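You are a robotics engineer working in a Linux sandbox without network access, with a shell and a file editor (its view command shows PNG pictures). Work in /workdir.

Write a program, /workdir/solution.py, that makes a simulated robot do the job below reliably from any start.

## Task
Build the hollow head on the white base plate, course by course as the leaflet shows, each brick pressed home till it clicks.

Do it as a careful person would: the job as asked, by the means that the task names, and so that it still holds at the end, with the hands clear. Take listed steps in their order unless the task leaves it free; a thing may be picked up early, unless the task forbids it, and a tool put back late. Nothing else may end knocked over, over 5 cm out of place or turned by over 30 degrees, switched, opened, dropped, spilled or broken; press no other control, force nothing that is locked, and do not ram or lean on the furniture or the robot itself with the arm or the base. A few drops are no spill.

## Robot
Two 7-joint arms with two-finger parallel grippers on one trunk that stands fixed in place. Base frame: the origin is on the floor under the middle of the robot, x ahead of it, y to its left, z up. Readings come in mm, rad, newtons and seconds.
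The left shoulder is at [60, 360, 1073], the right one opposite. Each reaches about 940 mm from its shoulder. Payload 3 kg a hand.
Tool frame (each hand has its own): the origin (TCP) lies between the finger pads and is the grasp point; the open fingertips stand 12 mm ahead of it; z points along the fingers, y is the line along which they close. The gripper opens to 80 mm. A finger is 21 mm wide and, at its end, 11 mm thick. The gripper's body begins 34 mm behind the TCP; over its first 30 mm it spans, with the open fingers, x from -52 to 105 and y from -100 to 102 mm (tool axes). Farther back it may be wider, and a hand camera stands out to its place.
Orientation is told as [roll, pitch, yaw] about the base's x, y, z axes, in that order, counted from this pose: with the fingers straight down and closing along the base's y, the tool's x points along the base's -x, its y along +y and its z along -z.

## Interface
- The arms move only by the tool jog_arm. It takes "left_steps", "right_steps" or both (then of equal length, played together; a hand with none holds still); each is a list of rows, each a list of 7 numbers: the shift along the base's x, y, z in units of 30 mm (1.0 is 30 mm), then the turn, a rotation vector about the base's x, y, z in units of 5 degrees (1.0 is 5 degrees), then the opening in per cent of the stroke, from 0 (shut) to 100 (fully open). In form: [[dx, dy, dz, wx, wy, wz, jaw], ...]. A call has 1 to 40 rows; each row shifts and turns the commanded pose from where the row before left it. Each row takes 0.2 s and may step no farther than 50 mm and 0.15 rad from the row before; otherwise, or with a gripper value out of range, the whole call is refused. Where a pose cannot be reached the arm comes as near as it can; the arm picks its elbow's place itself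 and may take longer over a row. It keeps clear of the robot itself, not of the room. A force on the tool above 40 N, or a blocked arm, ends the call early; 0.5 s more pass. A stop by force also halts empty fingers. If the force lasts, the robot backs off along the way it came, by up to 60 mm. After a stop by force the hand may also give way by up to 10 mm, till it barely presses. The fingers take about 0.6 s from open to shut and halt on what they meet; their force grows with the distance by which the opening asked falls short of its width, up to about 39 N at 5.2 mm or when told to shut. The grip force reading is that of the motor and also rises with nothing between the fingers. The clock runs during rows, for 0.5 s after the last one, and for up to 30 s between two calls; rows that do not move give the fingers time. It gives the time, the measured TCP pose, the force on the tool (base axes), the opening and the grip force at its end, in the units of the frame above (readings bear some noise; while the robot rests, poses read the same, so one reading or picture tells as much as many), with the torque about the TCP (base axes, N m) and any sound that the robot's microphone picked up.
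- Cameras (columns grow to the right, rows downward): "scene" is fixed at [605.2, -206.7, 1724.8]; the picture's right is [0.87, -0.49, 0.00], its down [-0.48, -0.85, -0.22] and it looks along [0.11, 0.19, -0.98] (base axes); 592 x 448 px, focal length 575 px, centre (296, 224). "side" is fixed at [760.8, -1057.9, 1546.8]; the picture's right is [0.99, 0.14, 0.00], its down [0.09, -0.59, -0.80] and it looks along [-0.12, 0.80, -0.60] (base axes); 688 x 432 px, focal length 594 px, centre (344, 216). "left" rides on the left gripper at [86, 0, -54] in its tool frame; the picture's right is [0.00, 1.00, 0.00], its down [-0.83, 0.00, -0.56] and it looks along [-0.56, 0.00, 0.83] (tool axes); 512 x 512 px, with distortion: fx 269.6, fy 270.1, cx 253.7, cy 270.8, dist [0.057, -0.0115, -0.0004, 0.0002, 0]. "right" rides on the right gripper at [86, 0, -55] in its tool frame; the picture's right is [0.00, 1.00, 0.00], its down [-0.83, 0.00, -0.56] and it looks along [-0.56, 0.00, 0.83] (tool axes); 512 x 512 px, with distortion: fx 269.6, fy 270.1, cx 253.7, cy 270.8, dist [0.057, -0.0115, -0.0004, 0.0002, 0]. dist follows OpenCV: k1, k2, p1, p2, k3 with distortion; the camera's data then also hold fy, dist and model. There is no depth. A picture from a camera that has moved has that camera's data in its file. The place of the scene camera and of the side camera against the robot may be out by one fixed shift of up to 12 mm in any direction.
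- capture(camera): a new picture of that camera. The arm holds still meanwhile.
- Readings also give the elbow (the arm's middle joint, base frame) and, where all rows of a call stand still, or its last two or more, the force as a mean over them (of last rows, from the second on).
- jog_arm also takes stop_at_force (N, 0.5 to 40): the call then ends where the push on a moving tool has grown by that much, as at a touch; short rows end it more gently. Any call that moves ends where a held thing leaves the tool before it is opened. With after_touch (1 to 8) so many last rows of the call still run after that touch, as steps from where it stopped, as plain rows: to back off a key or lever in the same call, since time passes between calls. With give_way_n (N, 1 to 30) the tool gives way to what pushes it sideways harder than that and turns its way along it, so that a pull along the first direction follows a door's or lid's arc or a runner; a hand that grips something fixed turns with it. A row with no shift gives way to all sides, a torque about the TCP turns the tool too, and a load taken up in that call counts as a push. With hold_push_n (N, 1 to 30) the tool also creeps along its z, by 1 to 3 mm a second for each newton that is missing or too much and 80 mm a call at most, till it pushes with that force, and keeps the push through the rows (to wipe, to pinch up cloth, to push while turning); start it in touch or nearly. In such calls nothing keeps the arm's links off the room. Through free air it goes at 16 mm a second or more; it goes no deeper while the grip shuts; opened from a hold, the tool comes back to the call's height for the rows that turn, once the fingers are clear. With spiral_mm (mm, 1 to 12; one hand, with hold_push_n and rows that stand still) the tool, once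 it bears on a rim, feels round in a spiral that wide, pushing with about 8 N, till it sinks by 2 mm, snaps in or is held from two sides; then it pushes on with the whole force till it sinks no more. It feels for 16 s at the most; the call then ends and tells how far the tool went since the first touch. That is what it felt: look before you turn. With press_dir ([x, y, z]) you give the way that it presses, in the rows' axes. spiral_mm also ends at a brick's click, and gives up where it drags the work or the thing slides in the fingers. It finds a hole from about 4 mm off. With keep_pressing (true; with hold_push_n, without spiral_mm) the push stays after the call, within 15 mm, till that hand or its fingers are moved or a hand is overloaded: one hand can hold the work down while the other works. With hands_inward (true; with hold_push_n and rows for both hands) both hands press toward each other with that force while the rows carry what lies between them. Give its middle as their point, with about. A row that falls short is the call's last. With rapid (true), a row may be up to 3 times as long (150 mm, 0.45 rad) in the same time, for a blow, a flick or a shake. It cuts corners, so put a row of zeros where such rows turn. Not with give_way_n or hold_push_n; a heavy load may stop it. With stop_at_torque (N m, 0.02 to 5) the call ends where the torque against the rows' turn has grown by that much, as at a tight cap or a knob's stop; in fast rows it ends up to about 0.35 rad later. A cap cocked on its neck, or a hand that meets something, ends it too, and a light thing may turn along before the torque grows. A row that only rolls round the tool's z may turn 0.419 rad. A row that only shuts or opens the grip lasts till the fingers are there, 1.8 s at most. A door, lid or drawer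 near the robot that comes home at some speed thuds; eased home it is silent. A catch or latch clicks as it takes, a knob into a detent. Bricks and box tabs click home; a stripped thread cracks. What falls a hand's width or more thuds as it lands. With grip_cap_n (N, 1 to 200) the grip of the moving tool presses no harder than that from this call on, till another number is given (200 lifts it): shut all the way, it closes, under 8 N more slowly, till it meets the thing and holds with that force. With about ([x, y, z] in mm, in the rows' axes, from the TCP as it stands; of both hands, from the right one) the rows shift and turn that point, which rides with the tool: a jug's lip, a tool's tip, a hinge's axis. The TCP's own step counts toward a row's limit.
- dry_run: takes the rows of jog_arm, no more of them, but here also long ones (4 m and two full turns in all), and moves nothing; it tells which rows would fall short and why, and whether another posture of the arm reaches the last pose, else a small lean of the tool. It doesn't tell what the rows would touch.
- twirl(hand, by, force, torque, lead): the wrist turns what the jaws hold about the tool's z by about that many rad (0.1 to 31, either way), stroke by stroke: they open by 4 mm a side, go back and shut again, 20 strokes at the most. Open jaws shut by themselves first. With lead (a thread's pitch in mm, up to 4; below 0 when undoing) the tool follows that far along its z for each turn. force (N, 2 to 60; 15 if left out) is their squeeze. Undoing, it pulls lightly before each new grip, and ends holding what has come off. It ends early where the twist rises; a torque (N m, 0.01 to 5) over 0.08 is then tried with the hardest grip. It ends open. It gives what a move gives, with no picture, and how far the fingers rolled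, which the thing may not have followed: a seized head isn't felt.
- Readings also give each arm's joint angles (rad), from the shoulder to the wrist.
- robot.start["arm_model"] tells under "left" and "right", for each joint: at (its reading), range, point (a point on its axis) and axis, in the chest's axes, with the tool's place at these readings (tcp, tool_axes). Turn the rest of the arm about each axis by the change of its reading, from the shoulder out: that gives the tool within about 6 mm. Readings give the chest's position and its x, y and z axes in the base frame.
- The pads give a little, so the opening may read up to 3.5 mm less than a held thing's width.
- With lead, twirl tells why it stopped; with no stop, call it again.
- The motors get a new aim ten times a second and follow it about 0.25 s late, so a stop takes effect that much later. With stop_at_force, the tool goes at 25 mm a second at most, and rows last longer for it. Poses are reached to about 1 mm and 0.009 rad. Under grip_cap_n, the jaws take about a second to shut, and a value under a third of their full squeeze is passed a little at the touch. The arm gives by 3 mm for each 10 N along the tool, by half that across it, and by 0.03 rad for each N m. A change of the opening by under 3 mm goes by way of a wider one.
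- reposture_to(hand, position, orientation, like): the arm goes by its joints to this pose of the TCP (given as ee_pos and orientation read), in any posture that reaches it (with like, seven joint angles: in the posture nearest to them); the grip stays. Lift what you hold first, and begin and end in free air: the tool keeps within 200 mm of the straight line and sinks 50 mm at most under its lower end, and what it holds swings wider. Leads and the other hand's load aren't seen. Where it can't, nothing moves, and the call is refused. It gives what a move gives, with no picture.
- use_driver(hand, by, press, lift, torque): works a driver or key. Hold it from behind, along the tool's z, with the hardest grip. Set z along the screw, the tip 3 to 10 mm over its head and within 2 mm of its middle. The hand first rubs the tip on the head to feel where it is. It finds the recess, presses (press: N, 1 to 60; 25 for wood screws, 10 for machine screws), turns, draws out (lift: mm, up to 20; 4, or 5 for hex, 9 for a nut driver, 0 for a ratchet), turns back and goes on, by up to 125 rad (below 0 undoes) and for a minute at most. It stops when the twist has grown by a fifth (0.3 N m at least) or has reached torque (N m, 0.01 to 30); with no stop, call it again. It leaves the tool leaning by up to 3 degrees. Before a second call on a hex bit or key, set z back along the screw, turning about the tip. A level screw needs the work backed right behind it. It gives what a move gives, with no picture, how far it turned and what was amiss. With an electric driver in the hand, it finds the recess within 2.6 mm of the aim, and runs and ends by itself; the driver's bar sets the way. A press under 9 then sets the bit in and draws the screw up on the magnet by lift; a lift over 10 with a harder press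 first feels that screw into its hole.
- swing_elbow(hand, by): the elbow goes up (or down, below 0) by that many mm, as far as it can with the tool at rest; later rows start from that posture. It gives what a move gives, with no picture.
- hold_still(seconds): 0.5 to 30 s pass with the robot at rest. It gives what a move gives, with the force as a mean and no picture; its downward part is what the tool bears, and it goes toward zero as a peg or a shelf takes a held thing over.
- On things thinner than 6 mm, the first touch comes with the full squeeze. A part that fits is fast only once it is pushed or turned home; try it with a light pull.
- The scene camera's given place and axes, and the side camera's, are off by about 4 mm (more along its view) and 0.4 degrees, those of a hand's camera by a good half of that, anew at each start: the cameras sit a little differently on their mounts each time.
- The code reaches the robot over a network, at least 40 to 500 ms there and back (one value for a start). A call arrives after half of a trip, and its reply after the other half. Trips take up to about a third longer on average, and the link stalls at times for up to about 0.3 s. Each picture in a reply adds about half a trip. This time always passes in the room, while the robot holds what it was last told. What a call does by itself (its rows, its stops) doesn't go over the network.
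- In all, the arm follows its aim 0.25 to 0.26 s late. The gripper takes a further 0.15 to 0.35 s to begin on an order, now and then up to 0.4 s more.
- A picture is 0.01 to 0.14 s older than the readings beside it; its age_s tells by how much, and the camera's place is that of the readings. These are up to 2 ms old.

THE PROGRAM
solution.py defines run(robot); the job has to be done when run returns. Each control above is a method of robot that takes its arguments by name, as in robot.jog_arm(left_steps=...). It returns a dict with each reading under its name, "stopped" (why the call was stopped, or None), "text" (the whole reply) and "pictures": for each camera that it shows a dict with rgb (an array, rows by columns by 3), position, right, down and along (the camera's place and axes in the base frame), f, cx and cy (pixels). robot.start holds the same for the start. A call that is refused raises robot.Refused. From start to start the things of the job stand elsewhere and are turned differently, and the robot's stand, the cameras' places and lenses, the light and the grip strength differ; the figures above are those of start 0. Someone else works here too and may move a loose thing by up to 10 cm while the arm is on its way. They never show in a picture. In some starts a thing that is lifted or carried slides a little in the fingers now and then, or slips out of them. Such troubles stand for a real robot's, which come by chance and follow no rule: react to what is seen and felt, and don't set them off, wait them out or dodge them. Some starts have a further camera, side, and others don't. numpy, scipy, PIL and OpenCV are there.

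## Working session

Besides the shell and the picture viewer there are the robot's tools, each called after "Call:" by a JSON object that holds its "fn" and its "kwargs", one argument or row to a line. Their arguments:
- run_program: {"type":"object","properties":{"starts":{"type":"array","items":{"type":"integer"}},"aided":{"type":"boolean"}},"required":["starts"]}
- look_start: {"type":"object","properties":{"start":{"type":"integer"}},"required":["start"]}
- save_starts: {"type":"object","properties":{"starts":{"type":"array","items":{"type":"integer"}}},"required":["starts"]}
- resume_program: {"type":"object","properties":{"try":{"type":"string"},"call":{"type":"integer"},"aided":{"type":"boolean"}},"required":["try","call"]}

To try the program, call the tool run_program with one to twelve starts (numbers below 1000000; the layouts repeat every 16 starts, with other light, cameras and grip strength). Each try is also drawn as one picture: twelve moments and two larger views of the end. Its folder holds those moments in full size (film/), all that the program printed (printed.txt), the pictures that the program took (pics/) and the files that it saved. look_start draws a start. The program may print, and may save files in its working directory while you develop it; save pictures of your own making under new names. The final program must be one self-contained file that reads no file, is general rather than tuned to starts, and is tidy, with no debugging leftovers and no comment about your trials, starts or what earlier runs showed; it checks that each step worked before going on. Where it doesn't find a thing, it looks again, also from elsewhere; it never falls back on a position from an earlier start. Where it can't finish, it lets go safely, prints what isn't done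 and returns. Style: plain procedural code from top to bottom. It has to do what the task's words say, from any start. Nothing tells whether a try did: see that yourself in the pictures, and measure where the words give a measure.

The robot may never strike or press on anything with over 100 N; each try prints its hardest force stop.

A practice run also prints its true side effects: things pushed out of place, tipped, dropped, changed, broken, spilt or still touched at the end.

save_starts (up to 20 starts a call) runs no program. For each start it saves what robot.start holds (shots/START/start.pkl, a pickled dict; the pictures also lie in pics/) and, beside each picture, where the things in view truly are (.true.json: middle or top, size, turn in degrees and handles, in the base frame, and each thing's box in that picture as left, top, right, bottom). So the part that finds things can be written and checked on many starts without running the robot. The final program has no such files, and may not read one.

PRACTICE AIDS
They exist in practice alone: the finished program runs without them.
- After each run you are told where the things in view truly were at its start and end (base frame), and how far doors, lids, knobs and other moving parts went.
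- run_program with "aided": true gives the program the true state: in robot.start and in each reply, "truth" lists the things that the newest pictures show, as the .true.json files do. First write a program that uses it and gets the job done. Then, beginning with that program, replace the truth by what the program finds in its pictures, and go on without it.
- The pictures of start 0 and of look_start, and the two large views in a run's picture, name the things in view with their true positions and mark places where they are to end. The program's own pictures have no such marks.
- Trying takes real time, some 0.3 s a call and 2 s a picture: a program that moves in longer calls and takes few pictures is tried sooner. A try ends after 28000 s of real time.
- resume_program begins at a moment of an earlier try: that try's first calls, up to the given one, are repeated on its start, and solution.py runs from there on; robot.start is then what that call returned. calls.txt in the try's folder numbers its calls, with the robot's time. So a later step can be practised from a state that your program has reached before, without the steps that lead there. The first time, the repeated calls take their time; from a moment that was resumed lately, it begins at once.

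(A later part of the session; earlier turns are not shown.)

```bash
cd /workdir/dev; cat p1_head.py p2_vision.py
```

```text
"""Builds the hollow brick head of the leaflet on the white base plate.

The arm nearer to the plate builds. It calibrates its camera on the plate, picks each brick,
measures brick and plate in one picture, sets the brick on its studs and presses till it clicks.
Bricks that it cannot take as they lie are first brought to a free spot by either arm.

Lengths are in mm and angles in rad. Poses are 4 x 4 matrices, in the base frame unless told
otherwise. A brick's origin is the middle of its underside, the plate's the middle of its top face.
A hand's origin is its TCP, with z back along the fingers, y across them and the camera toward -x.
"""
import itertools
from types import SimpleNamespace

import cv2
import numpy as np
from numpy.linalg import inv, norm
from scipy.ndimage import binary_fill_holes, gaussian_filter1d
from scipy.optimize import least_squares
from scipy.signal import find_peaks
from scipy.spatial.transform import Rotation

PITCH, COURSE, STUD, STUD_RADIUS = 8.0, 9.6, 1.7, 2.4
PLATE_HALF, PLATE_THICK = np.array([55.9, 47.9]), 3.2
LEAFLET_WIDE, LEAFLET_HIGH, LEAFLET_LEAN = 420.0, 297.0, np.radians(60)
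HANDS = ("left", "right")
FINGERTIP, STROKE = 12.0, 80.0
WRIST_BACK, WRIST_ASIDE, ARM_LONG, ARM_SHORT = 207.0, 88.0, 714.0, 205.0
WRIST_MIDDLE, WRIST_PLAY = {"left": -np.pi / 4, "right": np.pi / 4}, np.radians(150)
CRUISE = 75.0                       # height of the TCP over the table on the way
LOW_GRIP, HIGH_GRIP = 15.5, 18.6    # heights of the TCP over a held brick's underside
GIVE = 0.55                         # mm by which the arm gives way to each newton from below
GAMMA = 2.8                         # undoes the cameras' tone curve, under which blur shifts an edge
CLOSE_GRAIN = 0.9                   # mm a pixel, up to which a brick counts as seen from close by

# Where the landings of a held brick are aimed, along it and across it from its seat.
SEEK = [(0, 0)] * 8 + [(0.5, 0), (-0.5, 0), (0, 0.4), (0, -0.4), (0, 0), (0, 0)] * 2 + [(0.9, 0), (-0.9, 0)] * 2

# The leaflet's steps: step, colour, length in studs, course, middle in studs from the plate's
# middle (x to the right, y to the back), direction in degrees, and how far from its middle in that
# direction the brick is gripped, so that the fingers miss the bricks beside it.
PLAN = [SimpleNamespace(**dict(zip(("step", "colour", "length", "course", "x", "y", "way", "grip"), row))) for row in (
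    (2, "yellow", 4, 0, 0, -3, 0, 0), (2, "black", 4, 0, 0, 3, 0, 0),
    (3, "black", 4, 0, -3, 0, 90, 0), (3, "black", 4, 0, 3, 0, 90, 0),
    (4, "black", 6, 1, -1, -3, 0, 6), (4, "black", 6, 1, 1, 3, 0, -6),
    (5, "black", 6, 1, -3, 1, 90, -8), (5, "black", 6, 1, 3, -1, 90, 8),
    (6, "black", 4, 2, 0, 3, 0, 0), (6, "black", 4, 2, -3, 0, 90, 0), (6, "black", 4, 2, 3, 0, 90, 0),
    (7, "yellow", 2, 2, -2, -3, 90, -4), (7, "yellow", 2, 2, 2, -3, 90, -4), (7, "black", 2, 2, 0, -3, 0, 0),
    (8, "black", 4, 3, 0, -3, 0, 0), (8, "black", 4, 3, 0, 3, 0, 0),
    (9, "yellow", 3, 3, -3.5, 0, 0, 0), (9, "yellow", 3, 3, 3.5, 0, 0, 0))]


class Trouble(Exception):
    """A step went wrong in a way that the program cannot mend."""


# ---------------------------------------------------------------- geometry

def pose(position=(0, 0, 0), turn=(0, 0, 0)):
    matrix = np.eye(4)
    matrix[:3, :3] = cv2.Rodrigues(np.array(turn, float))[0]
    matrix[:3, 3] = position
    return matrix


def level(x, y, z, yaw=0.0):
    return pose((x, y, z), (0, 0, yaw))


def raised(matrix, by):
    return pose((0, 0, by)) @ matrix


def twist(six):
    return pose(six[:3], six[3:6])


def turn_of(matrix):
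    return Rotation.from_matrix(matrix[:3, :3]).as_rotvec()


def yaw_of(matrix):
    return np.arctan2(-matrix[0, 1], matrix[1, 1])


def apart(first, second):
    return norm(first[:2, 3] - second[:2, 3])


def wrapped(angle, period=2 * np.pi):
    return (angle + period / 2) % period - period / 2


def put(matrix, points):
    return np.asarray(points, float) @ matrix[:3, :3].T + matrix[:3, 3]


def box(low, high):
    return np.array(list(itertools.product(*zip(low, high))), float)


def grid(*axes):
    return np.stack(np.meshgrid(*axes, indexing="ij"), -1).reshape(-1, len(axes)).astype(float)


def brick_half(length):
    return np.array([length * PITCH / 2 - 0.1, PITCH - 0.1])


def brick_corners(length):
    """Corners of the convex hull of a brick with its studs."""
    half = brick_half(length)
    return np.vstack([box((*-half, 0), (*half, COURSE)), box((*-half + 2.2, COURSE), (*half - 2.2, COURSE + STUD))])


def brick_points(length):
    """Points some millimetres apart all through a brick."""
    x, y = brick_half(length)
    return grid(np.linspace(-x, x, 2 * length + 1), np.linspace(-y, y, 4), np.linspace(0, COURSE + STUD, 3))


def seat_of(part):
    """Where a part of the plan belongs, in the plate's frame."""
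    return level(part.x * PITCH, part.y * PITCH, part.course * COURSE, np.radians(part.way))


def built_solids(parts, plate):
    return [put(plate @ seat_of(part), brick_corners(part.length)) for part in parts]


def plate_solid(plate):
    return put(plate, box((*-PLATE_HALF, -PLATE_THICK), (*PLATE_HALF, STUD)))


def leaflet_solid(leaflet):
    back, up = LEAFLET_HIGH * np.cos(LEAFLET_LEAN), LEAFLET_HIGH * np.sin(LEAFLET_LEAN)
    section = [*np.linspace((-6, 0), (back - 6, up + 6), 8), (2 * back, 0)]
    return put(leaflet, [(x, y, z) for x in np.linspace(-1, 1, 15) * (LEAFLET_WIDE / 2 + 6) for y, z in section])


def finger_solids(opening):
    solids = []
    for side in (-1, 1):
        solids.append(box((-9, side * opening / 2, 1 - FINGERTIP), (9, side * (opening / 2 + 13), 6)))
        solids.append(box((-11, side * (opening / 2 + 3), 4), (11, side * (opening / 2 + 28), 40)))
    return solids


HAND_BODY = np.vstack([grid(np.linspace(-36, 52, 8), np.linspace(-102, 102, 17), (34, 110)),
                       grid(np.linspace(-105, -48, 6), np.linspace(-28, 28, 5), (34, 110))])


# ---------------------------------------------------------------- pictures

def make_view(picture):
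    """A picture with its camera's pose, its lens and the maps that the searches share."""
    camera = pose(picture["position"])
    camera[:3, :3] = Rotation.from_matrix(np.c_[picture["right"], picture["down"], picture["along"]]).as_matrix()
    lens = np.r_[picture["f"], picture.get("fy", picture["f"]), picture["cx"], picture["cy"],
                 picture.get("dist", np.zeros(5))]
    rgb = np.asarray(picture["rgb"], np.float32)
    soft = np.log(cv2.GaussianBlur(rgb, (0, 0), 0.6) + 8)
    warmth = soft[..., 0] - soft[..., 2]
    counts, edges = np.histogram(warmth[soft[..., 0] > 4.2], bins=65, range=(0, 1.3))
    wood = edges[np.argmax(gaussian_filter1d(counts * (edges[:-1] - 0.2).clip(0), 4))]
    return SimpleNamespace(camera=camera, lens=lens, doubt=5.0, fingers=[],
                           rgb=rgb, warmth=warmth, light=soft[..., 0], wood=wood)


def lens_map(lens, points):
    """Pixels of points given in the camera's axes."""
    fx, fy, cx, cy, k1, k2, p1, p2, k3 = lens
    depth = np.maximum(points[..., 2], 5.0)
    x, y = points[..., 0] / depth, points[..., 1] / depth
    r2 = np.minimum(x * x + y * y, 2.5)
    gain = 1 + r2 * (k1 + r2 * (k2 + r2 * k3)) + 2 * (p2 * x + p1 * y)
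    return np.stack([cx + fx * (x * gain + p2 * r2), cy + fy * (y * gain + p1 * r2)], -1)


def project(view, points):
    return lens_map(view.lens, put(inv(view.camera), points))


def on_level(view, pixels, z):
    """Where the rays through pixels meet the level plane at height z."""
    fx, fy, cx, cy = view.lens[:4]
    matrix = np.array([[fx, 0, cx], [0, fy, cy], [0, 0, 1]])
    flat = cv2.undistortPoints(np.asarray(pixels, float).reshape(-1, 1, 2), matrix, view.lens[4:])[:, 0]
    rays = np.c_[flat, np.ones(len(flat))] @ view.camera[:3, :3].T
    return view.camera[:3, 3] + rays * ((z - view.camera[2, 3]) / np.minimum(rays[:, 2:], -1e-3))


def grain_at(view, place):
    """The size of a pixel at a place."""
    return norm(place[:3, 3] - view.camera[:3, 3]) / view.lens[0]


def sample(image, pixels, method=cv2.INTER_LINEAR):
    """The image's values at pixels, 0 outside it."""
    pixels = np.asarray(pixels, np.float32)
    values = cv2.remap(image, pixels.reshape(-1, pixels.shape[-2], 2), None, method)
    return values.reshape(pixels.shape[:-1] + image.shape[2:])


def open_part(view, solids=(), margin=0):
    """1 for the pixels that neither these solids nor the camera's own fingers hide, else 0."""
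    mask = np.ones(view.warmth.shape, np.uint8)
    for corners in list(solids) + view.fingers:
        ahead = corners[put(inv(view.camera), corners)[:, 2] > 5]
        if len(ahead):
            cv2.fillConvexPoly(mask, cv2.convexHull((project(view, ahead) * 16).round().astype(np.int32)), 0, shift=4)
    return cv2.erode(mask, np.ones((2 * margin + 1, 2 * margin + 1)), borderValue=0).astype(np.float32)


def whiteness(view):
    """About 1 on white things, 0 on wood and on dark things."""
    wood = abs(view.warmth - view.wood) < 0.15
    bright = view.light > np.median(view.light[wood]) - 0.7 if wood.any() else True
    return (((view.wood - view.warmth - 0.1) / 0.2).clip(0, 1) * bright).astype(np.float32)


def search_plate(view, heights, solids=()):
    """Rough pose of the plate, as a white rectangle on a ground that is not white, or None."""
    white, seen = whiteness(view), open_part(view, solids)
    cell = 3.0
    xs, ys, near = np.arange(100, 1000, cell), np.arange(-800, 800, cell), np.arange(-32, 33) * cell
    stamps = []
    for yaw in np.radians(np.arange(0, 180, 4)):
        local = put(level(0, 0, 0, -yaw), grid(near, near, [0]))[:, :2]
        beyond = (abs(local) - PLATE_HALF).max(1).reshape(len(near), -1)
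        inner, outer = (beyond < -1) & (beyond > -12), (beyond > 1) & (beyond < 12)
        stamps.append((yaw, (inner / inner.sum() - outer / outer.sum()).astype(np.float32)))
    best, found = 0.55, None
    for z in heights:
        pixels = project(view, grid(xs, ys, [z])).reshape(len(xs), len(ys), 2)
        top = (sample(white, pixels) - 0.5) * sample(seen, pixels)
        for yaw, stamp in stamps:
            _, score, _, (j, i) = cv2.minMaxLoc(cv2.matchTemplate(top, stamp, cv2.TM_CCORR))
            if score > best:
                best, found = score, level(xs[i + 32], ys[j + 32], z, yaw)
    return found


def search_leaflet(views, plate):
    """Pose of the middle of the leaflet's foot (x along it, y into the leaflet), or None."""
    slope = np.array([0, np.cos(LEAFLET_LEAN), np.sin(LEAFLET_LEAN)])
    across, up = np.linspace(-0.47, 0.47, 12) * LEAFLET_WIDE, np.linspace(0.08, 0.9, 6) * LEAFLET_HIGH

    def rim(margin):
        points = [(a, -margin) for a in across] + [(s * (LEAFLET_WIDE / 2 + margin), b) for s in (-1, 1) for b in up]
        return np.array([(a, 0, -1) + b * slope for a, b in points])

    def stands(trials, points):
        cos, sin = np.cos(trials[:, :1]), np.sin(trials[:, :1])
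        x, y = points[:, 0] + trials[:, 1:2], points[:, 1] + trials[:, 2:3]
        return np.stack([cos * x - sin * y, sin * x + cos * y, points[:, 2] + 0 * x], -1) + plate[:3, 3]

    maps = [(view, cv2.morphologyEx(whiteness(view), cv2.MORPH_CLOSE, np.ones((5, 5))),
             (abs(view.warmth - view.wood) < 0.25).astype(np.float32)) for view in views]
    trials = grid(np.radians(np.arange(0, 360, 5)), np.arange(-400, 401, 30), np.arange(40, 460, 15))
    for margin, step in ((16, 1.0), (10, 0.4), (6, 0.2), (5, 0.1)):
        score = np.zeros(len(trials))
        for view, white, wood in maps:
            for part in np.array_split(np.arange(len(trials)), len(trials) // 20000 + 1):
                score[part] += (sample(white, project(view, stands(trials[part], rim(-margin))))
                                * sample(wood, project(view, stands(trials[part], rim(margin))))).mean(1)
        best = trials[np.argsort(-score)[:6]]
        nearby = np.linspace(-1, 1, 7) * step
        trials = (best[:, None] + grid(nearby * 0.07, nearby * 30, nearby * 15)).reshape(-1, 3)
    if score.max() < 0.4:
        return None
    return level(*stands(best[:1], np.array([[0, 0, -PLATE_THICK]]))[0, 0], best[0, 0])


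def fit_outline(view, outline, rim, corners, middle):
    """Slides and turns a convex thing on its level till it fills an outline that lacks a rim of so many pixels.

    Its size may be out as far as the camera's distance is in doubt. Gives its pose and the misfit in pixels.
    """
    angles = np.arange(32) * np.pi / 16
    ways = np.c_[np.cos(angles), np.sin(angles)]
    reach = (outline @ ways.T).max(0) + rim
    yaws = np.radians(np.arange(0, 180, 6))
    scales = 1 + np.unique([-view.doubt, 0, view.doubt]) / norm(middle - view.camera[:3, 3])
    for spread in (6, 3, 0):
        shapes = np.array([put(level(*middle, yaw), corners * scale) for yaw in yaws for scale in scales])
        gaps = reach - (project(view, shapes) @ ways.T).max(1)
        here, *beside = project(view, middle + np.array([(0, 0, 0), (1, 0, 0), (0, 1, 0)]))
        effects = np.c_[ways @ (beside - here).T, np.ones(len(ways))]
        cures = np.linalg.lstsq(effects, gaps.T, rcond=None)[0].T
        cures[:, 2] = cures[:, 2].clip(-0.7, 0.7)
        misfits = np.sqrt(((gaps - cures @ effects.T) ** 2).mean(1))
        best = misfits.argmin()
        middle, yaw = middle + (*cures[best, :2], 0), yaws[best // len(scales)]
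        yaws = yaw + np.radians(np.linspace(-spread, spread, 9))
    return level(*middle, yaw), misfits[best]


def blobs_of(mask, size):
    """The solid patches of a mask, with gaps and lines under this size left out."""
    disc = cv2.getStructuringElement(cv2.MORPH_ELLIPSE if size > 3 else cv2.MORPH_RECT, (size, size))
    mask = binary_fill_holes(cv2.morphologyEx(mask.astype(np.uint8), cv2.MORPH_CLOSE, disc))
    mask = cv2.morphologyEx(mask.astype(np.uint8), cv2.MORPH_OPEN, np.ones((min(size, 5), min(size, 5))))
    count, labels, stats, _ = cv2.connectedComponentsWithStats(mask)
    return [labels == label for label in range(1, count) if 25 < stats[label, cv2.CC_STAT_AREA] < 30000]


def sharp_edges(view):
    soft = np.log(cv2.GaussianBlur(view.rgb, (0, 0), 0.8) + 20)
    slopes = [(125 * cv2.Sobel(soft, -1, *way)).astype(np.int16) for way in ((1, 0), (0, 1))]
    return cv2.Canny(*slopes, 60, 120, L2gradient=True) > 0


def search_bricks(view, table, solids=()):
    """The bricks that lie on bare wood in a picture.

    From close by, their sharp edges show them best, since glare and mirrored wood spoil their colours.
    """
    seen, inside = open_part(view, solids) > 0, open_part(view, solids, 1) > 0
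    wood = ((abs(view.warmth - view.wood) < 0.2) & (view.light > 3.9) & seen).astype(np.float32)
    weight = cv2.GaussianBlur(wood, (0, 0), 12) + 1e-4
    warmer = view.warmth - (cv2.GaussianBlur(view.warmth * wood, (0, 0), 12) + 1e-4 * view.wood) / weight
    lighter = view.light - (cv2.GaussianBlur(view.light * wood, (0, 0), 12) + 1e-4 * 5) / weight
    bare = (abs(view.warmth - view.wood) < 0.14) & (view.light > np.average(view.light, weights=wood + 1e-9) - 0.9)
    black = (warmer < -0.25) | ((lighter < -0.85) & (warmer < 0.25))
    yellow = (warmer > 0.27) & (lighter > -1.1)
    edged = sharp_edges(view) | (cv2.erode((yellow | (warmer < -0.25)).astype(np.uint8), np.ones((3, 3))) > 0)
    fits = []
    for mask, size, rim, coarsest in ((edged, 7, 0, CLOSE_GRAIN), (edged, 3, 0, CLOSE_GRAIN),
                                      (black, 3, 1.5, 2.6), (yellow, 3, 0.4, 2.6)):
        for blob in blobs_of(mask & seen, size):
            outline = cv2.convexHull(cv2.findNonZero(blob.astype(np.uint8)))[:, 0].astype(np.float32)
            middle, sides, _ = cv2.minAreaRect(on_level(view, outline, table + COURSE / 2)[:, :2].astype(np.float32))
            inner, outer = (cv2.dilate(blob.astype(np.uint8), np.ones((wide, wide))) for wide in (5, 11))
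            grain = grain_at(view, pose((*middle, table)))
            if (min(sides) < 9 or max(sides) > 90 or grain > coarsest or not inside[blob].all()
                    or bare[outer > inner].mean() < 0.5 or blob.sum() < 0.75 * cv2.contourArea(outline)):
                if VERB and grain < .7 and abs(outline.mean(0) - 260).max() < 50: print("reject", size, rim, sides, inside[blob].all(), bare[outer > inner].mean(), blob.sum() / cv2.contourArea(outline))  #DBG
                continue
            colour = "yellow" if yellow[blob].mean() > 0.4 * black[blob].mean() else "black"
            for length in {part.length for part in PLAN if part.colour == colour}:
                place, misfit = fit_outline(view, outline, rim, brick_corners(length), np.r_[middle, table])
                if VERB and grain < .7 and misfit < 3: print("fit", size, rim, colour, length, misfit)  #DBG
                if misfit < 1.2:
                    fits.append(SimpleNamespace(colour=colour, length=length, pose=place, grain=grain, misfit=misfit))
                    fits[-1].kind = (size, rim)  #DBG
    bricks = []
    for fit in sorted(fits, key=lambda fit: (-fit.length * (fit.grain < CLOSE_GRAIN), fit.misfit)):
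        if all(apart(fit.pose, brick.pose) > 14 for brick in bricks):
            bricks.append(fit)
    return bricks


VERB = 0  #DBG
def stray_signs(view, colour, plate, alike, unlike):
    """+1 for pixels of a brick's colour that no known thing explains, -1 for bare wood and bare plate, else 0."""
    wood = abs(view.warmth - view.wood) < 0.15
    lighter, warmer = view.light - np.median(view.light[wood]), view.warmth - view.wood
    own = (warmer > 0.27) & (lighter > -1.1) if colour == "yellow" else (lighter < -0.85) & (warmer < 0.25)
    labels = cv2.connectedComponents((own * open_part(view, alike, 2)).astype(np.uint8))[1]
    rim = labels.copy()
    rim[4:-4, 4:-4] = 0
    bare = (wood | ((open_part(view, [plate]) == 0) & (lighter > -0.55))) & ~own
    return (~np.isin(labels, rim) - bare * open_part(view, alike + unlike, 1)).astype(np.float32)


def sum_within(image, pixels):
    """The sum of an image over the convex hull of some pixels."""
    hull = cv2.convexHull(pixels.round().clip(0, min(image.shape) - 1).astype(np.int32))
    x, y, wide, high = cv2.boundingRect(hull)
    return (cv2.fillConvexPoly(np.zeros((high, wide), np.float32), hull - (x, y), 1) * image[y:y + high, x:x + wide]).sum()


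def fit_stray(views, signs, stray, gaps_of):
    """Pose of a brick that may lie anyhow, or None: it touches something and its outlines best cover the signs."""
    random = np.random.default_rng(0)
    corners, points = (shape(stray.length) - (0, 0, COURSE / 2) for shape in (brick_corners, brick_points))
    trials = random.uniform(-1, 1, (4000, 6)) * (stray.doubt, stray.doubt, 24, np.pi, 1.5, np.pi)
    trials[:, :3] += stray.pose[:3, 3] + (0, 0, 28)
    trials[::2, 3:5] *= 0.1
    for spread in np.geomspace(6, 0.3, 16):
        turns, middles = Rotation.from_euler("xyz", trials[:, 3:]).as_matrix().transpose(0, 2, 1), trials[:, None, :3]
        covers = np.mean([[sum_within(sign, pixels) for pixels in project(view, corners @ turns + middles)]
                          * (norm(trials[:, :3] - view.camera[:3, 3], axis=1) / view.lens[0]) ** 2
                          for view, sign in zip(views, signs)], 0)
        gaps = gaps_of((points @ turns + middles).reshape(-1, 3)).reshape(len(trials), -1).min(1)
        order = np.argsort(min(8 / spread, 20) * abs(gaps) - covers - 8 * turns[:, 2, 2])[:50]
        best, cover = trials[order], covers[order[0]]
        moves = random.normal(0, spread, (12, 50, 6)) * (1, 1, 1, 0.08, 0.05, 0.05)
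        trials = np.vstack([best, *(best + moves)])
    print("  stray fit", best[0, :3], np.degrees(best[0, 3:]), "cover", cover, "gap", gaps[order[0]])  #DBG
    place = pose(best[0, :3], Rotation.from_euler("xyz", best[0, 3:]).as_rotvec()) @ pose((0, 0, -COURSE / 2))
    return place if cover > 25 else None


def find_edges(view, seen, marks, ridges, reach):
    """Looks across each mark for a step down in the blue, or for a dark line where ridges says so.

    A mark is a point, a point beside it along the edge and one on the edge's dark side. Gives the pixels
    found, the directions across the edges, and which marks are in sight and which were found.
    """
    middle, along, outside = np.moveaxis(project(view, marks), 1, 0)
    along = (along - middle) / norm(along - middle, axis=1, keepdims=True)
    across = np.c_[along[:, 1], -along[:, 0]]
    across *= np.sign((across * (outside - middle)).sum(1, keepdims=True))
    steps = np.arange(-reach - 3, reach + 3.01, 0.25)
    lines = middle[:, None] + across[:, None] * steps[:, None]
    values = sum(sample(view.rgb, lines + side * along[:, None], cv2.INTER_CUBIC)[..., 2] for side in (-1, 0, 1)) / 3
    strength = np.where(ridges[:, None], 16 * gaussian_filter1d(values, 4, order=2),
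                        -4 * gaussian_filter1d(values, 3, order=1)) / (values.mean(1, keepdims=True) + 10)
    peak = strength[:, 12:-12].argmax(1) + 12
    before, top, after = (strength[np.arange(len(peak)), peak + shift] for shift in (-1, 0, 1))
    offset = steps[peak] + 0.125 * (before - after) / np.minimum(before - 2 * top + after, -1e-9)
    pixels = middle + across * offset[:, None]
    in_sight = np.minimum(sample(seen, middle), sample(seen, pixels)) > 0.99
    return pixels, across, in_sight, in_sight & (top > np.maximum(before, after)) & (top > 0.02)


def plate_marks(eye):
    """Marks on the plate's four sides (kinds 0 to 3) and on the shaded flanks of its studs (kind 4)."""
    marks, kinds = [], []
    for kind, (axis, side) in enumerate(itertools.product((0, 1), (-1, 1))):
        along, out = np.eye(3)[axis], side * np.eye(3)[1 - axis]
        for length in np.arange(2 - PLATE_HALF[axis], PLATE_HALF[axis] - 1, 2):
            point = length * along + PLATE_HALF[1 - axis] * out
            marks.append((point, point + 0.1 * along, point + 0.1 * out))
            kinds.append(kind)
    for stud in grid(np.arange(-6.5, 7) * PITCH, np.arange(-5.5, 6) * PITCH, [STUD / 2]):
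        for angle in np.arctan2(eye[1] - stud[1], eye[0] - stud[0]) + np.radians((-50, 0, 50)):
            out = np.array([np.cos(angle), np.sin(angle), 0])
            point = stud + STUD_RADIUS * out
            marks.append((point, point + 0.1 * np.array([-out[1], out[0], 0]), point + 0.1 * out))
            kinds.append(4)
    return np.array(marks), np.array(kinds)


def fit_plate(view, start, slack, built=(), solids=()):
    """Exact pose of the plate and the edges that gave it, or None. slack tells how far each freedom is in doubt."""
    change = np.zeros(6)
    for reach in (14, 6, 2.5, 1.5):
        place = start @ twist(change)
        marks, kinds = plate_marks(put(inv(place), view.camera[:3, 3]))
        seen = open_part(view, built_solids(built, place) + list(solids), 5)
        pixels, across, in_sight, found = find_edges(view, seen, put(place, marks), kinds == 4, reach)
        found &= (kinds < 4) | (reach < 2)
        if found.sum() < 30:
            return None

        def misfit(trial):
            gaps = ((project(view, put(start @ twist(trial), marks[:, 0])) - pixels) * across).sum(1)
            return np.r_[gaps[found], 0.3 * trial / slack]

        change = least_squares(misfit, change, loss="cauchy", f_scale=max(0.25, reach / 6), x_scale=slack).x
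    good = found.copy()
    good[found] = abs(misfit(change)[:-6]) < 0.8
    shares = [good[kinds == kind].sum() / max(in_sight[kinds == kind].sum(), 12) for kind in range(5)]
    print("   plate", change[:3], change[3:] * 1e3, np.array(shares), good.sum(), misfit(change)[:-6][good[found]].std().round(2))  #DBG
    if sorted(shares[:4])[1] < 0.4 or shares[4] < 0.3:
        return None
    return SimpleNamespace(pose=start @ twist(change), points=marks[good, 0], pixels=pixels[good],
                           across=across[good], studs=kinds[good] == 4)


def near_end(view, place, length):
    """How far along itself a held brick lies from a pose, by the lower edge of its near end, or NaN."""
    shifts = np.arange(3.5, -3.5, -0.04)
    points = grid(shifts - brick_half(length)[0], np.linspace(-5, 5, 21), [0]).reshape(len(shifts), -1, 3)
    colours = np.median(sample(view.rgb, project(view, put(place, points)), cv2.INTER_CUBIC), axis=1)
    light = (colours.clip(0) / colours.max()) ** GAMMA
    slope = norm(gaussian_filter1d(light, 8, axis=0, order=1, mode="nearest"), axis=1) / 0.04
    peaks = find_peaks(slope, height=max(0.5 * slope.max(), 0.15))[0]
    return shifts[peaks[0]] if len(peaks) else np.nan
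```

```bash
cd /workdir/dev; cat p3_motion.py p4_find.py
```

```text
# ---------------------------------------------------------------- room for the hands

def box_gaps(points, place, half, high):
    """Distances of points from a box that reaches from far below a pose up to a height over it; below 0 inside it."""
    local = put(inv(place), points)
    beyond = np.c_[abs(local[:, :2]) - half, local[:, 2] - high]
    return norm(beyond.clip(0), axis=1) + np.minimum(beyond.max(1), 0)


def thing_gaps(job, points, but=None):
    """Distances of points from the plate, the model and the loose bricks."""
    bricks = [(brick.pose, brick.length) for brick in job.loose if brick is not but]
    bricks += [(job.plate @ seat_of(part), part.length) for part in job.built]
    return np.min([box_gaps(points, job.plate, PLATE_HALF, STUD)]
                  + [box_gaps(points, place, brick_half(length), COURSE + STUD) for place, length in bricks], 0)


def solid_gaps(job, points, but=None):
    """Distances of points from the table and the things on it."""
    return np.minimum(thing_gaps(job, points, but), points[:, 2] - job.table)


def leaflet_gap(job, points):
    if job.leaflet is None:
        return np.inf
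    x, y, z = put(inv(job.leaflet), points).T
    sin, cos = np.sin(LEAFLET_LEAN), np.cos(LEAFLET_LEAN)
    return np.max([abs(x) - LEAFLET_WIDE / 2, z * cos - y * sin, z - LEAFLET_HIGH * sin, y - LEAFLET_HIGH], 0).min()


def bearing(job, hand, place):
    """The direction from the shoulder to a place."""
    x, y = place[:2, 3] - job.shoulder[hand][:2]
    return np.arctan2(y, x)


def wrist_turn(job, hand, place):
    """How far the last joint is from the middle of its range."""
    return wrapped(yaw_of(place) - bearing(job, hand, place) - WRIST_MIDDLE[hand])


def leeway(job, hand, place):
    """How far a hand's pose is from the limits of the arm and from the leaflet; below 0 where it won't do."""
    shoulder = job.shoulder[hand]
    inward = put(inv(place), shoulder)[:2]
    wrist = put(place, (*inward * WRIST_ASIDE / norm(inward), WRIST_BACK))
    stretch = norm(wrist - shoulder)
    arm = np.vstack([put(place, grid([0], [0], (130, WRIST_BACK))), np.linspace(wrist, shoulder, 8)])
    return min(ARM_LONG - stretch, stretch - ARM_SHORT, 100 * (WRIST_PLAY - abs(wrist_turn(job, hand, place))),
               leaflet_gap(job, put(place, HAND_BODY)) - 10, leaflet_gap(job, arm) - 80)


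def seat_leeway(job, hand, plate):
    """The least leeway of a hand over the seats that are still empty, with the plate at this pose."""
    return min(max(min(leeway(job, hand, plate @ seat_of(part) @ level(0, 0, height, turn))
                       for height in (LOW_GRIP, CRUISE - part.course * COURSE)) for turn in (0, np.pi))
               for part in PLAN[len(job.built):])


def finger_room(job, place, opening, but):
    """How near a hand comes to the table and to the things on it, on its way down to a pose."""
    xs, inner = np.linspace(-10.5, 10.5, 5), opening / 2
    tip = grid(xs, inner + np.array([0, 5.5, 11]), (-FINGERTIP, -4, 4))
    shank = grid(xs, inner + np.array([11, 19, 27]), (8, 18, 28))
    points = put(place, np.vstack([tip, shank, tip * (1, -1, 1), shank * (1, -1, 1), HAND_BODY]))
    return solid_gaps(job, points, but).min()


# ---------------------------------------------------------------- moving

def tool(job, hand):
    """A hand's measured pose."""
    return pose(job.reading[hand + "_ee_pos"], Rotation.from_euler("xyz", job.reading[hand + "_orientation"]).as_rotvec())


def force(job, hand):
    return np.array(job.reading.get(hand + "_mean force", job.reading[hand + "_ft_force"]))


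def jog(job, hand, steps, rests=0, **options):
    """Plays steps of shift and turn, then rests for some rows; tells whether nothing stopped them."""
    jaw = 100 * job.opening[hand] / STROKE
    for step in steps:
        job.aim[hand] = pose(job.aim[hand][:3, 3] + step[:3], turn_of(pose(turn=step[3:]) @ job.aim[hand]))
    rows = [[*step[:3] / 30, *np.degrees(step[3:]) / 5, jaw] for step in list(steps) + [np.zeros(6)] * rests]
    for first in range(0, len(rows), 40):
        job.reading = job.robot.jog_arm(**{hand + "_steps": np.array(rows[first:first + 40]).tolist()}, **options)
        job.clicks += "click" in str(job.reading.get("heard"))
        if job.reading["stopped"] or job.reading.get("heard"): print("   !", job.reading["stopped"], job.reading.get("heard"))  #DBG
        if job.reading["stopped"] or "out of reach" in job.reading["text"]:
            if not job.reading["stopped"]: print("   ! reach", re.findall("out of reach.*", job.reading["text"])[0][:200])  #DBG
            job.aim[hand] = tool(job, hand)
            return not job.reading["stopped"]
    return True


def step_between(start, goal):
    return np.r_[goal[:3, 3] - start[:3, 3], turn_of(goal @ inv(start))]


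def way_between(job, hand, start, goal, stride=40.0):
    """Poses on the straight way to a goal, turned the way round that the wrist allows."""
    ends = np.array([np.r_[place[:3, 3], bearing(job, hand, place) + WRIST_MIDDLE[hand] + wrist_turn(job, hand, place),
                           turn_of(level(0, 0, 0, -yaw_of(place)) @ place)] for place in (start, goal)])
    change = ends[1] - ends[0]
    count = int(max(norm(change[:3]) / stride, norm(change[3:]) / 0.135)) + 1
    return [level(*state[:4]) @ pose(turn=state[4:]) for state in np.linspace(*ends, count + 1)[1:]]


def follow(job, hand, poses, rests=0, **options):
    """Moves through poses; tells whether the hand arrived.

    Steps count from the commanded pose, which the hand may have missed by some millimetres.
    """
    steps = [step_between(*pair) for pair in zip([job.aim[hand]] + poses, poses)]
    free = jog(job, hand, steps, rests, **options)
    left = step_between(tool(job, hand), poses[-1])
    if free: LEFT.append(left)  #DBG
    if free and (norm(left[:3]) > 4 or norm(left[3:]) > 0.03): print("   short", left)  #DBG
    if norm(left[:3]) > 10 or norm(left[3:]) > 0.08:
        job.aim[hand] = tool(job, hand)
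        return False
    return free


def lift(job, hand):
    """Goes straight up till the hand is clear of the model."""
    here = tool(job, hand)
    follow(job, hand, way_between(job, hand, here, raised(here, max(job.table + CRUISE - here[2, 3], 0)), 20))


def feel_to(job, hand, goal):
    """Goes slowly to a goal and stops at a touch; tells whether it arrived."""
    return follow(job, hand, way_between(job, hand, tool(job, hand), goal, 5), stop_at_force=6)


def travel(job, hand, goal):
    """Goes to a goal over the model and round the leaflet, and comes to rest; tells whether it arrived."""
    here = tool(job, hand)
    start, end = (raised(place, max(job.table + CRUISE - place[2, 3], 0)) for place in (here, goal))
    needed = min(0, leeway(job, hand, start), leeway(job, hand, end)) - 2
    away = -job.leaflet[:3, 1] if job.leaflet is not None else np.zeros(3)
    for back, up, inward in sorted(itertools.product((0, 70, 150), (0, 110, 230), (0, 100)), key=sum):
        corners = [start]
        for place in (start, end) if back + up + inward else ():
            outward = level(0, 0, 0, bearing(job, hand, place))[:3, 0]
            height = max(job.table + CRUISE + up - place[2, 3], 0)
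            corners.append(pose(back * away - inward * outward + (0, 0, height)) @ place)
        corners.append(end)
        legs = [way_between(job, hand, *pair) for pair in zip(corners, corners[1:])]
        if all(leeway(job, hand, place) > needed for leg in legs for place in leg):
            if len(legs) > 1: print("   detour", back, up, inward)  #DBG
            if start[2, 3] - here[2, 3] > 3:
                legs.insert(0, way_between(job, hand, here, start, 20))
            if end[2, 3] - goal[2, 3] > 3:
                legs.append(way_between(job, hand, end, goal, 20))
            return follow(job, hand, [place for leg in legs for place in leg + leg[-1:]], 1)
    print("   no way", goal[:3, 3], needed)  #DBG
    return False


def settle(job, hand, goal, within):
    """Nudges the hand till it stands on a goal, which the arm alone reaches to about a millimetre."""
    for count in range(14):
        left = step_between(tool(job, hand), goal)
        if norm(left[:2]) < within + 0.02 * count and abs(left[2]) < 0.6 and norm(left[3:]) < 0.007:
            break
        if not jog(job, hand, [0.7 * left], 1):
            break
    print("   settled", count, left[:3], left[3:] * 1e3)  #DBG


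def set_jaws(job, hand, opening):
    job.opening[hand] = opening
    jog(job, hand, [], 3)
    return job.reading[hand + "_opening"]


def park(job, hand):
    """Takes an arm up beside its shoulder, out of the other's way and out of the scene camera's view."""
    for swing in np.array([0.45, 0.8, 1.2]) * (1 if hand == "left" else -1):
        goal = pose(job.shoulder[hand] + (310 * np.cos(swing), 310 * np.sin(swing), 40))
        if job.plate is None or apart(goal, job.plate) > 330:
            break
    for _ in range(4):
        if norm(step_between(tool(job, hand), goal)[:3]) < 25:
            return
        if travel(job, hand, goal) and job.reading[hand + "_elbow"][2] < job.shoulder[hand][2] + 262:
            print("   elbow", job.reading[hand + "_elbow"], job.reading[hand + "_joint angles"])  #DBG
            job.reading = job.robot.swing_elbow(hand=hand, by=300)
            print("   elbow", job.reading[hand + "_elbow"], job.reading[hand + "_joint angles"], step_between(tool(job, hand), job.aim[hand]), job.reading["text"][-200:])  #DBG
    raise Trouble(f"the {hand} arm could not be moved out of the way")


def press(job, hand, most):
    """Pushes down by steps till a click or till this force, and eases off again; tells whether it clicked.

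    An arm under load creeps away from its shoulder and tips, so the steps lean against that.
    """
    clicks, start = job.clicks, tool(job, hand)
    outward = level(0, 0, 0, bearing(job, hand, start))[:2, 0]
    gone = np.zeros(6)
    first = felt = force(job, hand)
    while job.clicks == clicks and felt[2] < most - 1.2 and gone[2] > -28:
        depth = min(4.0, 0.8 * GIVE * (most - felt[2]))
        lean = -depth * outward * (0.3 if felt[2] > 1.2 else 0.15)
        step = np.r_[lean + 0.15 * felt[:2], -depth, step_between(tool(job, hand), start)[3:]]
        free = jog(job, hand, [step / 2] * 2, 3)
        gone, felt = gone + step, force(job, hand)
        print("    press", gone[:3], put(inv(job.goal), tool(job, hand)[:3, 3]), step_between(job.goal, tool(job, hand))[3:] * 1e3, felt)  #DBG
        if not free:
            return job.clicks > clicks
    back = gone * (start[2, 3] - tool(job, hand)[2, 3] + gone[2] - GIVE * first[2]) / min(gone[2], -1)
    jog(job, hand, [-back / 3] * 3, 3)
    if force(job, hand)[2] > 1.5:
        jog(job, hand, [np.array([0, 0, GIVE * force(job, hand)[2], 0, 0, 0])], 2)
    print("    eased", put(inv(job.goal), tool(job, hand)[:3, 3]), force(job, hand))  #DBG
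    return job.clicks > clicks


# ---------------------------------------------------------------- finding things

def look(job, camera):
    view = make_view(job.robot.capture(camera=camera)["pictures"][camera])
    if camera in HANDS:
        place = tool(job, camera)
        view.fingers = [put(place, solid) for solid in finger_solids(job.reading[camera + "_opening"])]
        if camera == job.hand and job.mount is not None:
            view.camera, view.lens, view.doubt = place @ job.mount, job.lens, 0.0
    else:
        view.camera = pose(job.shifts.get(camera, (0, 0, 0))) @ view.camera
    return view


def fixed_cameras(job):
    return [camera for camera in ("scene", "side") if camera in job.robot.start["pictures"]]


def note_bricks(job, view):
    """Brings the list of loose bricks up to date with a picture."""
    solids = [plate_solid(job.plate), leaflet_solid(job.leaflet)] + built_solids(job.built, job.plate)
    seen = [brick for brick in search_bricks(view, job.table, solids) if apart(brick.pose, job.plate) < 600]
    clear = open_part(view, solids, 4)
    for old in list(job.loose):
        again = [brick for brick in seen
                 if brick.colour == old.colour and apart(brick.pose, old.pose) < 10 + 4 * max(old.grain, brick.grain)]
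        grain = grain_at(view, old.pose)
        if again and grain > max(old.grain, CLOSE_GRAIN):
            seen = [brick for brick in seen if brick is not again[0]]
        elif again or (grain < CLOSE_GRAIN and sample(clear, project(view, put(old.pose, brick_corners(old.length)))).all()):
            job.loose = [brick for brick in job.loose if brick is not old]
    job.loose += seen


def note_room(job, views):
    """Finds the leaflet in the fixed cameras' pictures, once the plate has shown how far each of them is out."""
    for camera, view in views.items():
        plate = search_plate(view, [job.plate[2, 3]])
        if plate is not None and apart(plate, job.plate) < 35:
            shift = job.plate[:3, 3] - plate[:3, 3]
            job.shifts[camera] = job.shifts.get(camera, 0) + shift
            view.camera = pose(shift) @ view.camera
    job.leaflet = search_leaflet(list(views.values()), job.plate)
    if job.leaflet is None:
        raise Trouble("the leaflet was not found")
    print("leaflet", job.leaflet[:3, 3], np.degrees(yaw_of(job.leaflet)).round(1), job.shifts)  #DBG


def set_plate(job, plate):
    """Takes a new pose of the plate, which looks the same half a turn round."""
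    if job.plate is not None and abs(wrapped(yaw_of(plate) - yaw_of(job.plate))) > np.pi / 2:
        plate = plate @ level(0, 0, 0, np.pi)
    job.plate, job.table = plate, plate[2, 3] - PLATE_THICK


def view_pose(job, ahead, height, yaw, tilt=0.0, aside=0.0):
    """A pose of the builder from which its camera sees the plate."""
    return level(*job.plate[:3, 3], yaw) @ pose(turn=(0, tilt, 0)) @ pose((ahead, aside, height))


def search_from(job, height, heights):
    """Looks for the plate with the builder's camera from well above where it was; gives the picture or None."""
    for turn in (0, 1.2, -1.2):
        place = view_pose(job, 10, height, bearing(job, job.hand, job.plate) + turn)
        if leeway(job, job.hand, place) > 0 and reach_with(job, job.hand, place):
            view = look(job, job.hand)
            plate = search_plate(view, heights)
            print("search plate", None if plate is None else (plate[:3, 3], np.degrees(yaw_of(plate))))  #DBG
            if plate is not None:
                set_plate(job, plate)
                return view
    return None


def adjust_camera(job, shots, mount, lens):
    """Fits the camera's place on the hand, its lens and the plate's pose to all pictures of the plate so far."""
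    slack = np.r_[[3] * 3, [0.008] * 3, 0.015, 3, 3, [30] * 3, 0.3, 0.3, 0.3]

    def unpack(change):
        return (mount @ twist(change[:6]), lens + np.r_[lens[:2] * change[6], change[7:9], np.zeros(5)],
                job.plate @ level(*change[9:13]))

    def misfit(change):
        new_mount, new_lens, plate = unpack(change)
        gaps = [((lens_map(new_lens, put(inv(place @ new_mount) @ plate, edges.points)) - edges.pixels)
                 * edges.across).sum(1) + np.where(edges.studs, *change[13:]) for place, edges in shots]
        return np.concatenate(gaps + [2 * change / slack])

    fit = least_squares(misfit, np.zeros(len(slack)), x_scale=slack)
    job.mount, job.lens, plate = unpack(fit.x)
    set_plate(job, plate)
    print("  adjust", fit.x[:3], fit.x[3:6] * 1e3, fit.x[6] * 100, fit.x[7:9], fit.x[13:], plate[:3, 3], np.degrees(yaw_of(plate)).round(2), fit.fun.std().round(3))  #DBG
    return fit.fun.std()


def calibrate(job):
    """Looks at the plate from several sides with the builder's camera; tells whether the pictures agree."""
    job.mount = None
    view = search_from(job, 150, job.plate[2, 3] + np.arange(-30, 31, 5))
    if view is None:
        return False
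    mount, lens = inv(tool(job, job.hand)) @ view.camera, view.lens
    shots, facing = [], bearing(job, job.hand, job.plate)
    for ahead, height, turn, tilt in ((30, 110, 0, 0), (20, 80, 0, -20), (50, 72, -40, 0), (0, 35, -80, 0), (20, 80, -80, 20),
                                      (20, 80, 0, 20), (0, 35, 20, 0), (50, 72, 80, 0), (20, 80, 80, -20)):
        place = view_pose(job, ahead, height, facing + np.radians(turn), np.radians(tilt))
        if leeway(job, job.hand, place) < 0 or not travel(job, job.hand, place):
            continue
        view = look(job, job.hand)
        edges = fit_plate(view, job.plate, np.array([5, 5, 5, 0.02, 0.02, 0.1]), solids=[leaflet_solid(job.leaflet)])
        if edges is None:
            continue
        shots.append((tool(job, job.hand), edges))
        if adjust_camera(job, shots, mount, lens) > 0.8:
            return False
    return len(shots) >= 4


def survey(job):
    """Finds the plate, the leaflet and the bricks, chooses the builder and calibrates its camera."""
    for _ in range(3):
        for hand in HANDS:
            park(job, hand)
        views = {camera: look(job, camera) for camera in fixed_cameras(job)}
        for view in itertools.chain(views.values(), (look(job, hand) for hand in HANDS)):
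            plate = search_plate(view, job.shoulder["left"][2] - np.arange(180, 480, 25))
            if plate is not None:
                break
        else:
            continue
        set_plate(job, plate)
        job.hand = max(HANDS, key=lambda hand: min(seat_leeway(job, hand, plate), 60)
                       - norm(plate[:2, 3] - job.shoulder[hand][:2]) / 100)
        if search_from(job, 310, plate[2, 3] + np.arange(-60, 61, 10)) is None:
            continue
        note_room(job, views)
        if calibrate(job):
            note_room(job, views)
            if job.plate[:3, 1] @ job.leaflet[:3, 1] < 0:
                job.plate = job.plate @ level(0, 0, 0, np.pi)
            note_bricks(job, views["scene"])
            places = np.vstack([plate_solid(job.plate)] + [brick.pose[:3, 3] for brick in job.loose])
            job.ground = cv2.convexHull(places[:, :2].astype(np.float32))[:, 0]
            return
    raise Trouble("the base plate was not found")


def listed(job, part):
    """The loose bricks of a part's kind, those near the plate first."""
    bricks = [brick for brick in job.loose if (brick.colour, brick.length) == (part.colour, part.length)]
    return sorted(bricks, key=lambda brick: apart(brick.pose, job.plate))


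def inspect(job, brick, hand, above):
    """Looks at a listed brick from close by, from more sides if need be; gives it as it really lies, or None."""
    job.loose = [other for other in job.loose if other is not brick]
    for turn in (0, 1, -1):
        place = brick.pose @ level(0, 0, 0, turn) @ inv(brick.pose) @ above
        if leeway(job, hand, place) > 0 and reach_with(job, hand, place):
            note_bricks(job, look(job, hand))
            for other in job.loose:
                if other.grain < CLOSE_GRAIN and apart(other.pose, brick.pose) < 20:
                    print("  seen", other.colour, other.length, other.pose[:2, 3], np.degrees(yaw_of(other.pose)).round(1), round(other.misfit, 2))  #DBG
                    return other
            print("   not there")  #DBG
    return None


def note_stray(job, kind, place, doubt):
    """Notes that a brick of some kind may lie anyhow, within so far from a place."""
    job.loose = [brick for brick in job.loose if brick is not kind]
    job.strays.append(SimpleNamespace(colour=kind.colour, length=kind.length, grain=CLOSE_GRAIN, doubt=doubt,
                                      pose=level(*place[:2, 3], job.table)))


def look_round(job, spot):
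    """Pictures of a spot from several sides, by the builder as far as it can."""
    views = []
    for hand, aheads in itertools.product(by_preference(job), ((-40, 30), (30, 90), (90, -40))):
        job.opening[hand] = STROKE
        for count, turn in enumerate(np.linspace(-2.7, 2.7, 7)):
            place = level(*spot[:3, 3], bearing(job, hand, spot) + turn) @ pose((aheads[count % 2], 0, 95))
            eye = place @ pose((-86, 0, 0))
            if (len(views) < (7 if hand == job.hand else 4) and all(apart(eye, view.camera) > 50 for view in views)
                    and leeway(job, hand, place) > 0 and reach_with(job, hand, place)):
                views.append(look(job, hand))
                if hand == job.hand and apart(spot, job.plate) < 140:
                    refit_plate(job, views[-1])
                note_bricks(job, views[-1])
    return views


def locate(job, stray):
    """The pose of a stray brick, or None."""
    known = list(job.loose)
    views = look_round(job, stray.pose)
    job.loose = [brick for brick in job.loose if apart(brick.pose, stray.pose) > stray.doubt
                 or any(apart(brick.pose, old.pose) < 12 for old in known)]
    solids = list(zip(job.built, built_solids(job.built, job.plate)))
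    solids += [(brick, put(brick.pose, brick_corners(brick.length))) for brick in job.loose]
    alike = [solid for brick, solid in solids if brick.colour == stray.colour] + [leaflet_solid(job.leaflet)]
    unlike = [solid for brick, solid in solids if brick.colour != stray.colour]
    signs = [stray_signs(view, stray.colour, plate_solid(job.plate), alike, unlike) for view in views]
    STRAY(job, stray, views)  #DBG
    return fit_stray(views, signs, stray, lambda points: solid_gaps(job, points)) if views else None


def search(job, part):
    """Looks for a brick with the fixed cameras, then with the hands' at others of its colour and round the plate."""
    for hand in HANDS:
        park(job, hand)
    for camera in fixed_cameras(job):
        note_bricks(job, look(job, camera))
    alike = sorted((brick for brick in job.loose if brick.colour == part.colour), key=lambda brick: -brick.grain)
    front = level(*job.plate[:3, 3], yaw_of(job.leaflet))
    spots = [(brick.pose, 100) for brick in alike]
    spots += [(front @ pose((x, y, 0)), 150)
              for x, y in ((0, 0), (-170, 0), (-320, 0), (-240, 140), (0, 130), (240, 140), (320, 0), (170, 0))]
    for spot, height in spots:
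        if listed(job, part):
            return
        for back, hand in itertools.product((0, 70, 140), by_preference(job)):
            place = level(*spot[:3, 3], bearing(job, hand, spot)) @ pose((-back, 0, height))
            if leeway(job, hand, place) > 0 and reach_with(job, hand, place):
                note_bricks(job, look(job, hand))
                break
    if not listed(job, part):
        note_stray(job, part, job.plate, 110)


def by_preference(job):
    return sorted(HANDS, key=lambda hand: hand != job.hand)


def reach_with(job, hand, goal):
    """Travels with one hand, once the other is out of the way."""
    park(job, HANDS[1 - HANDS.index(hand)])
    return travel(job, hand, goal)
```

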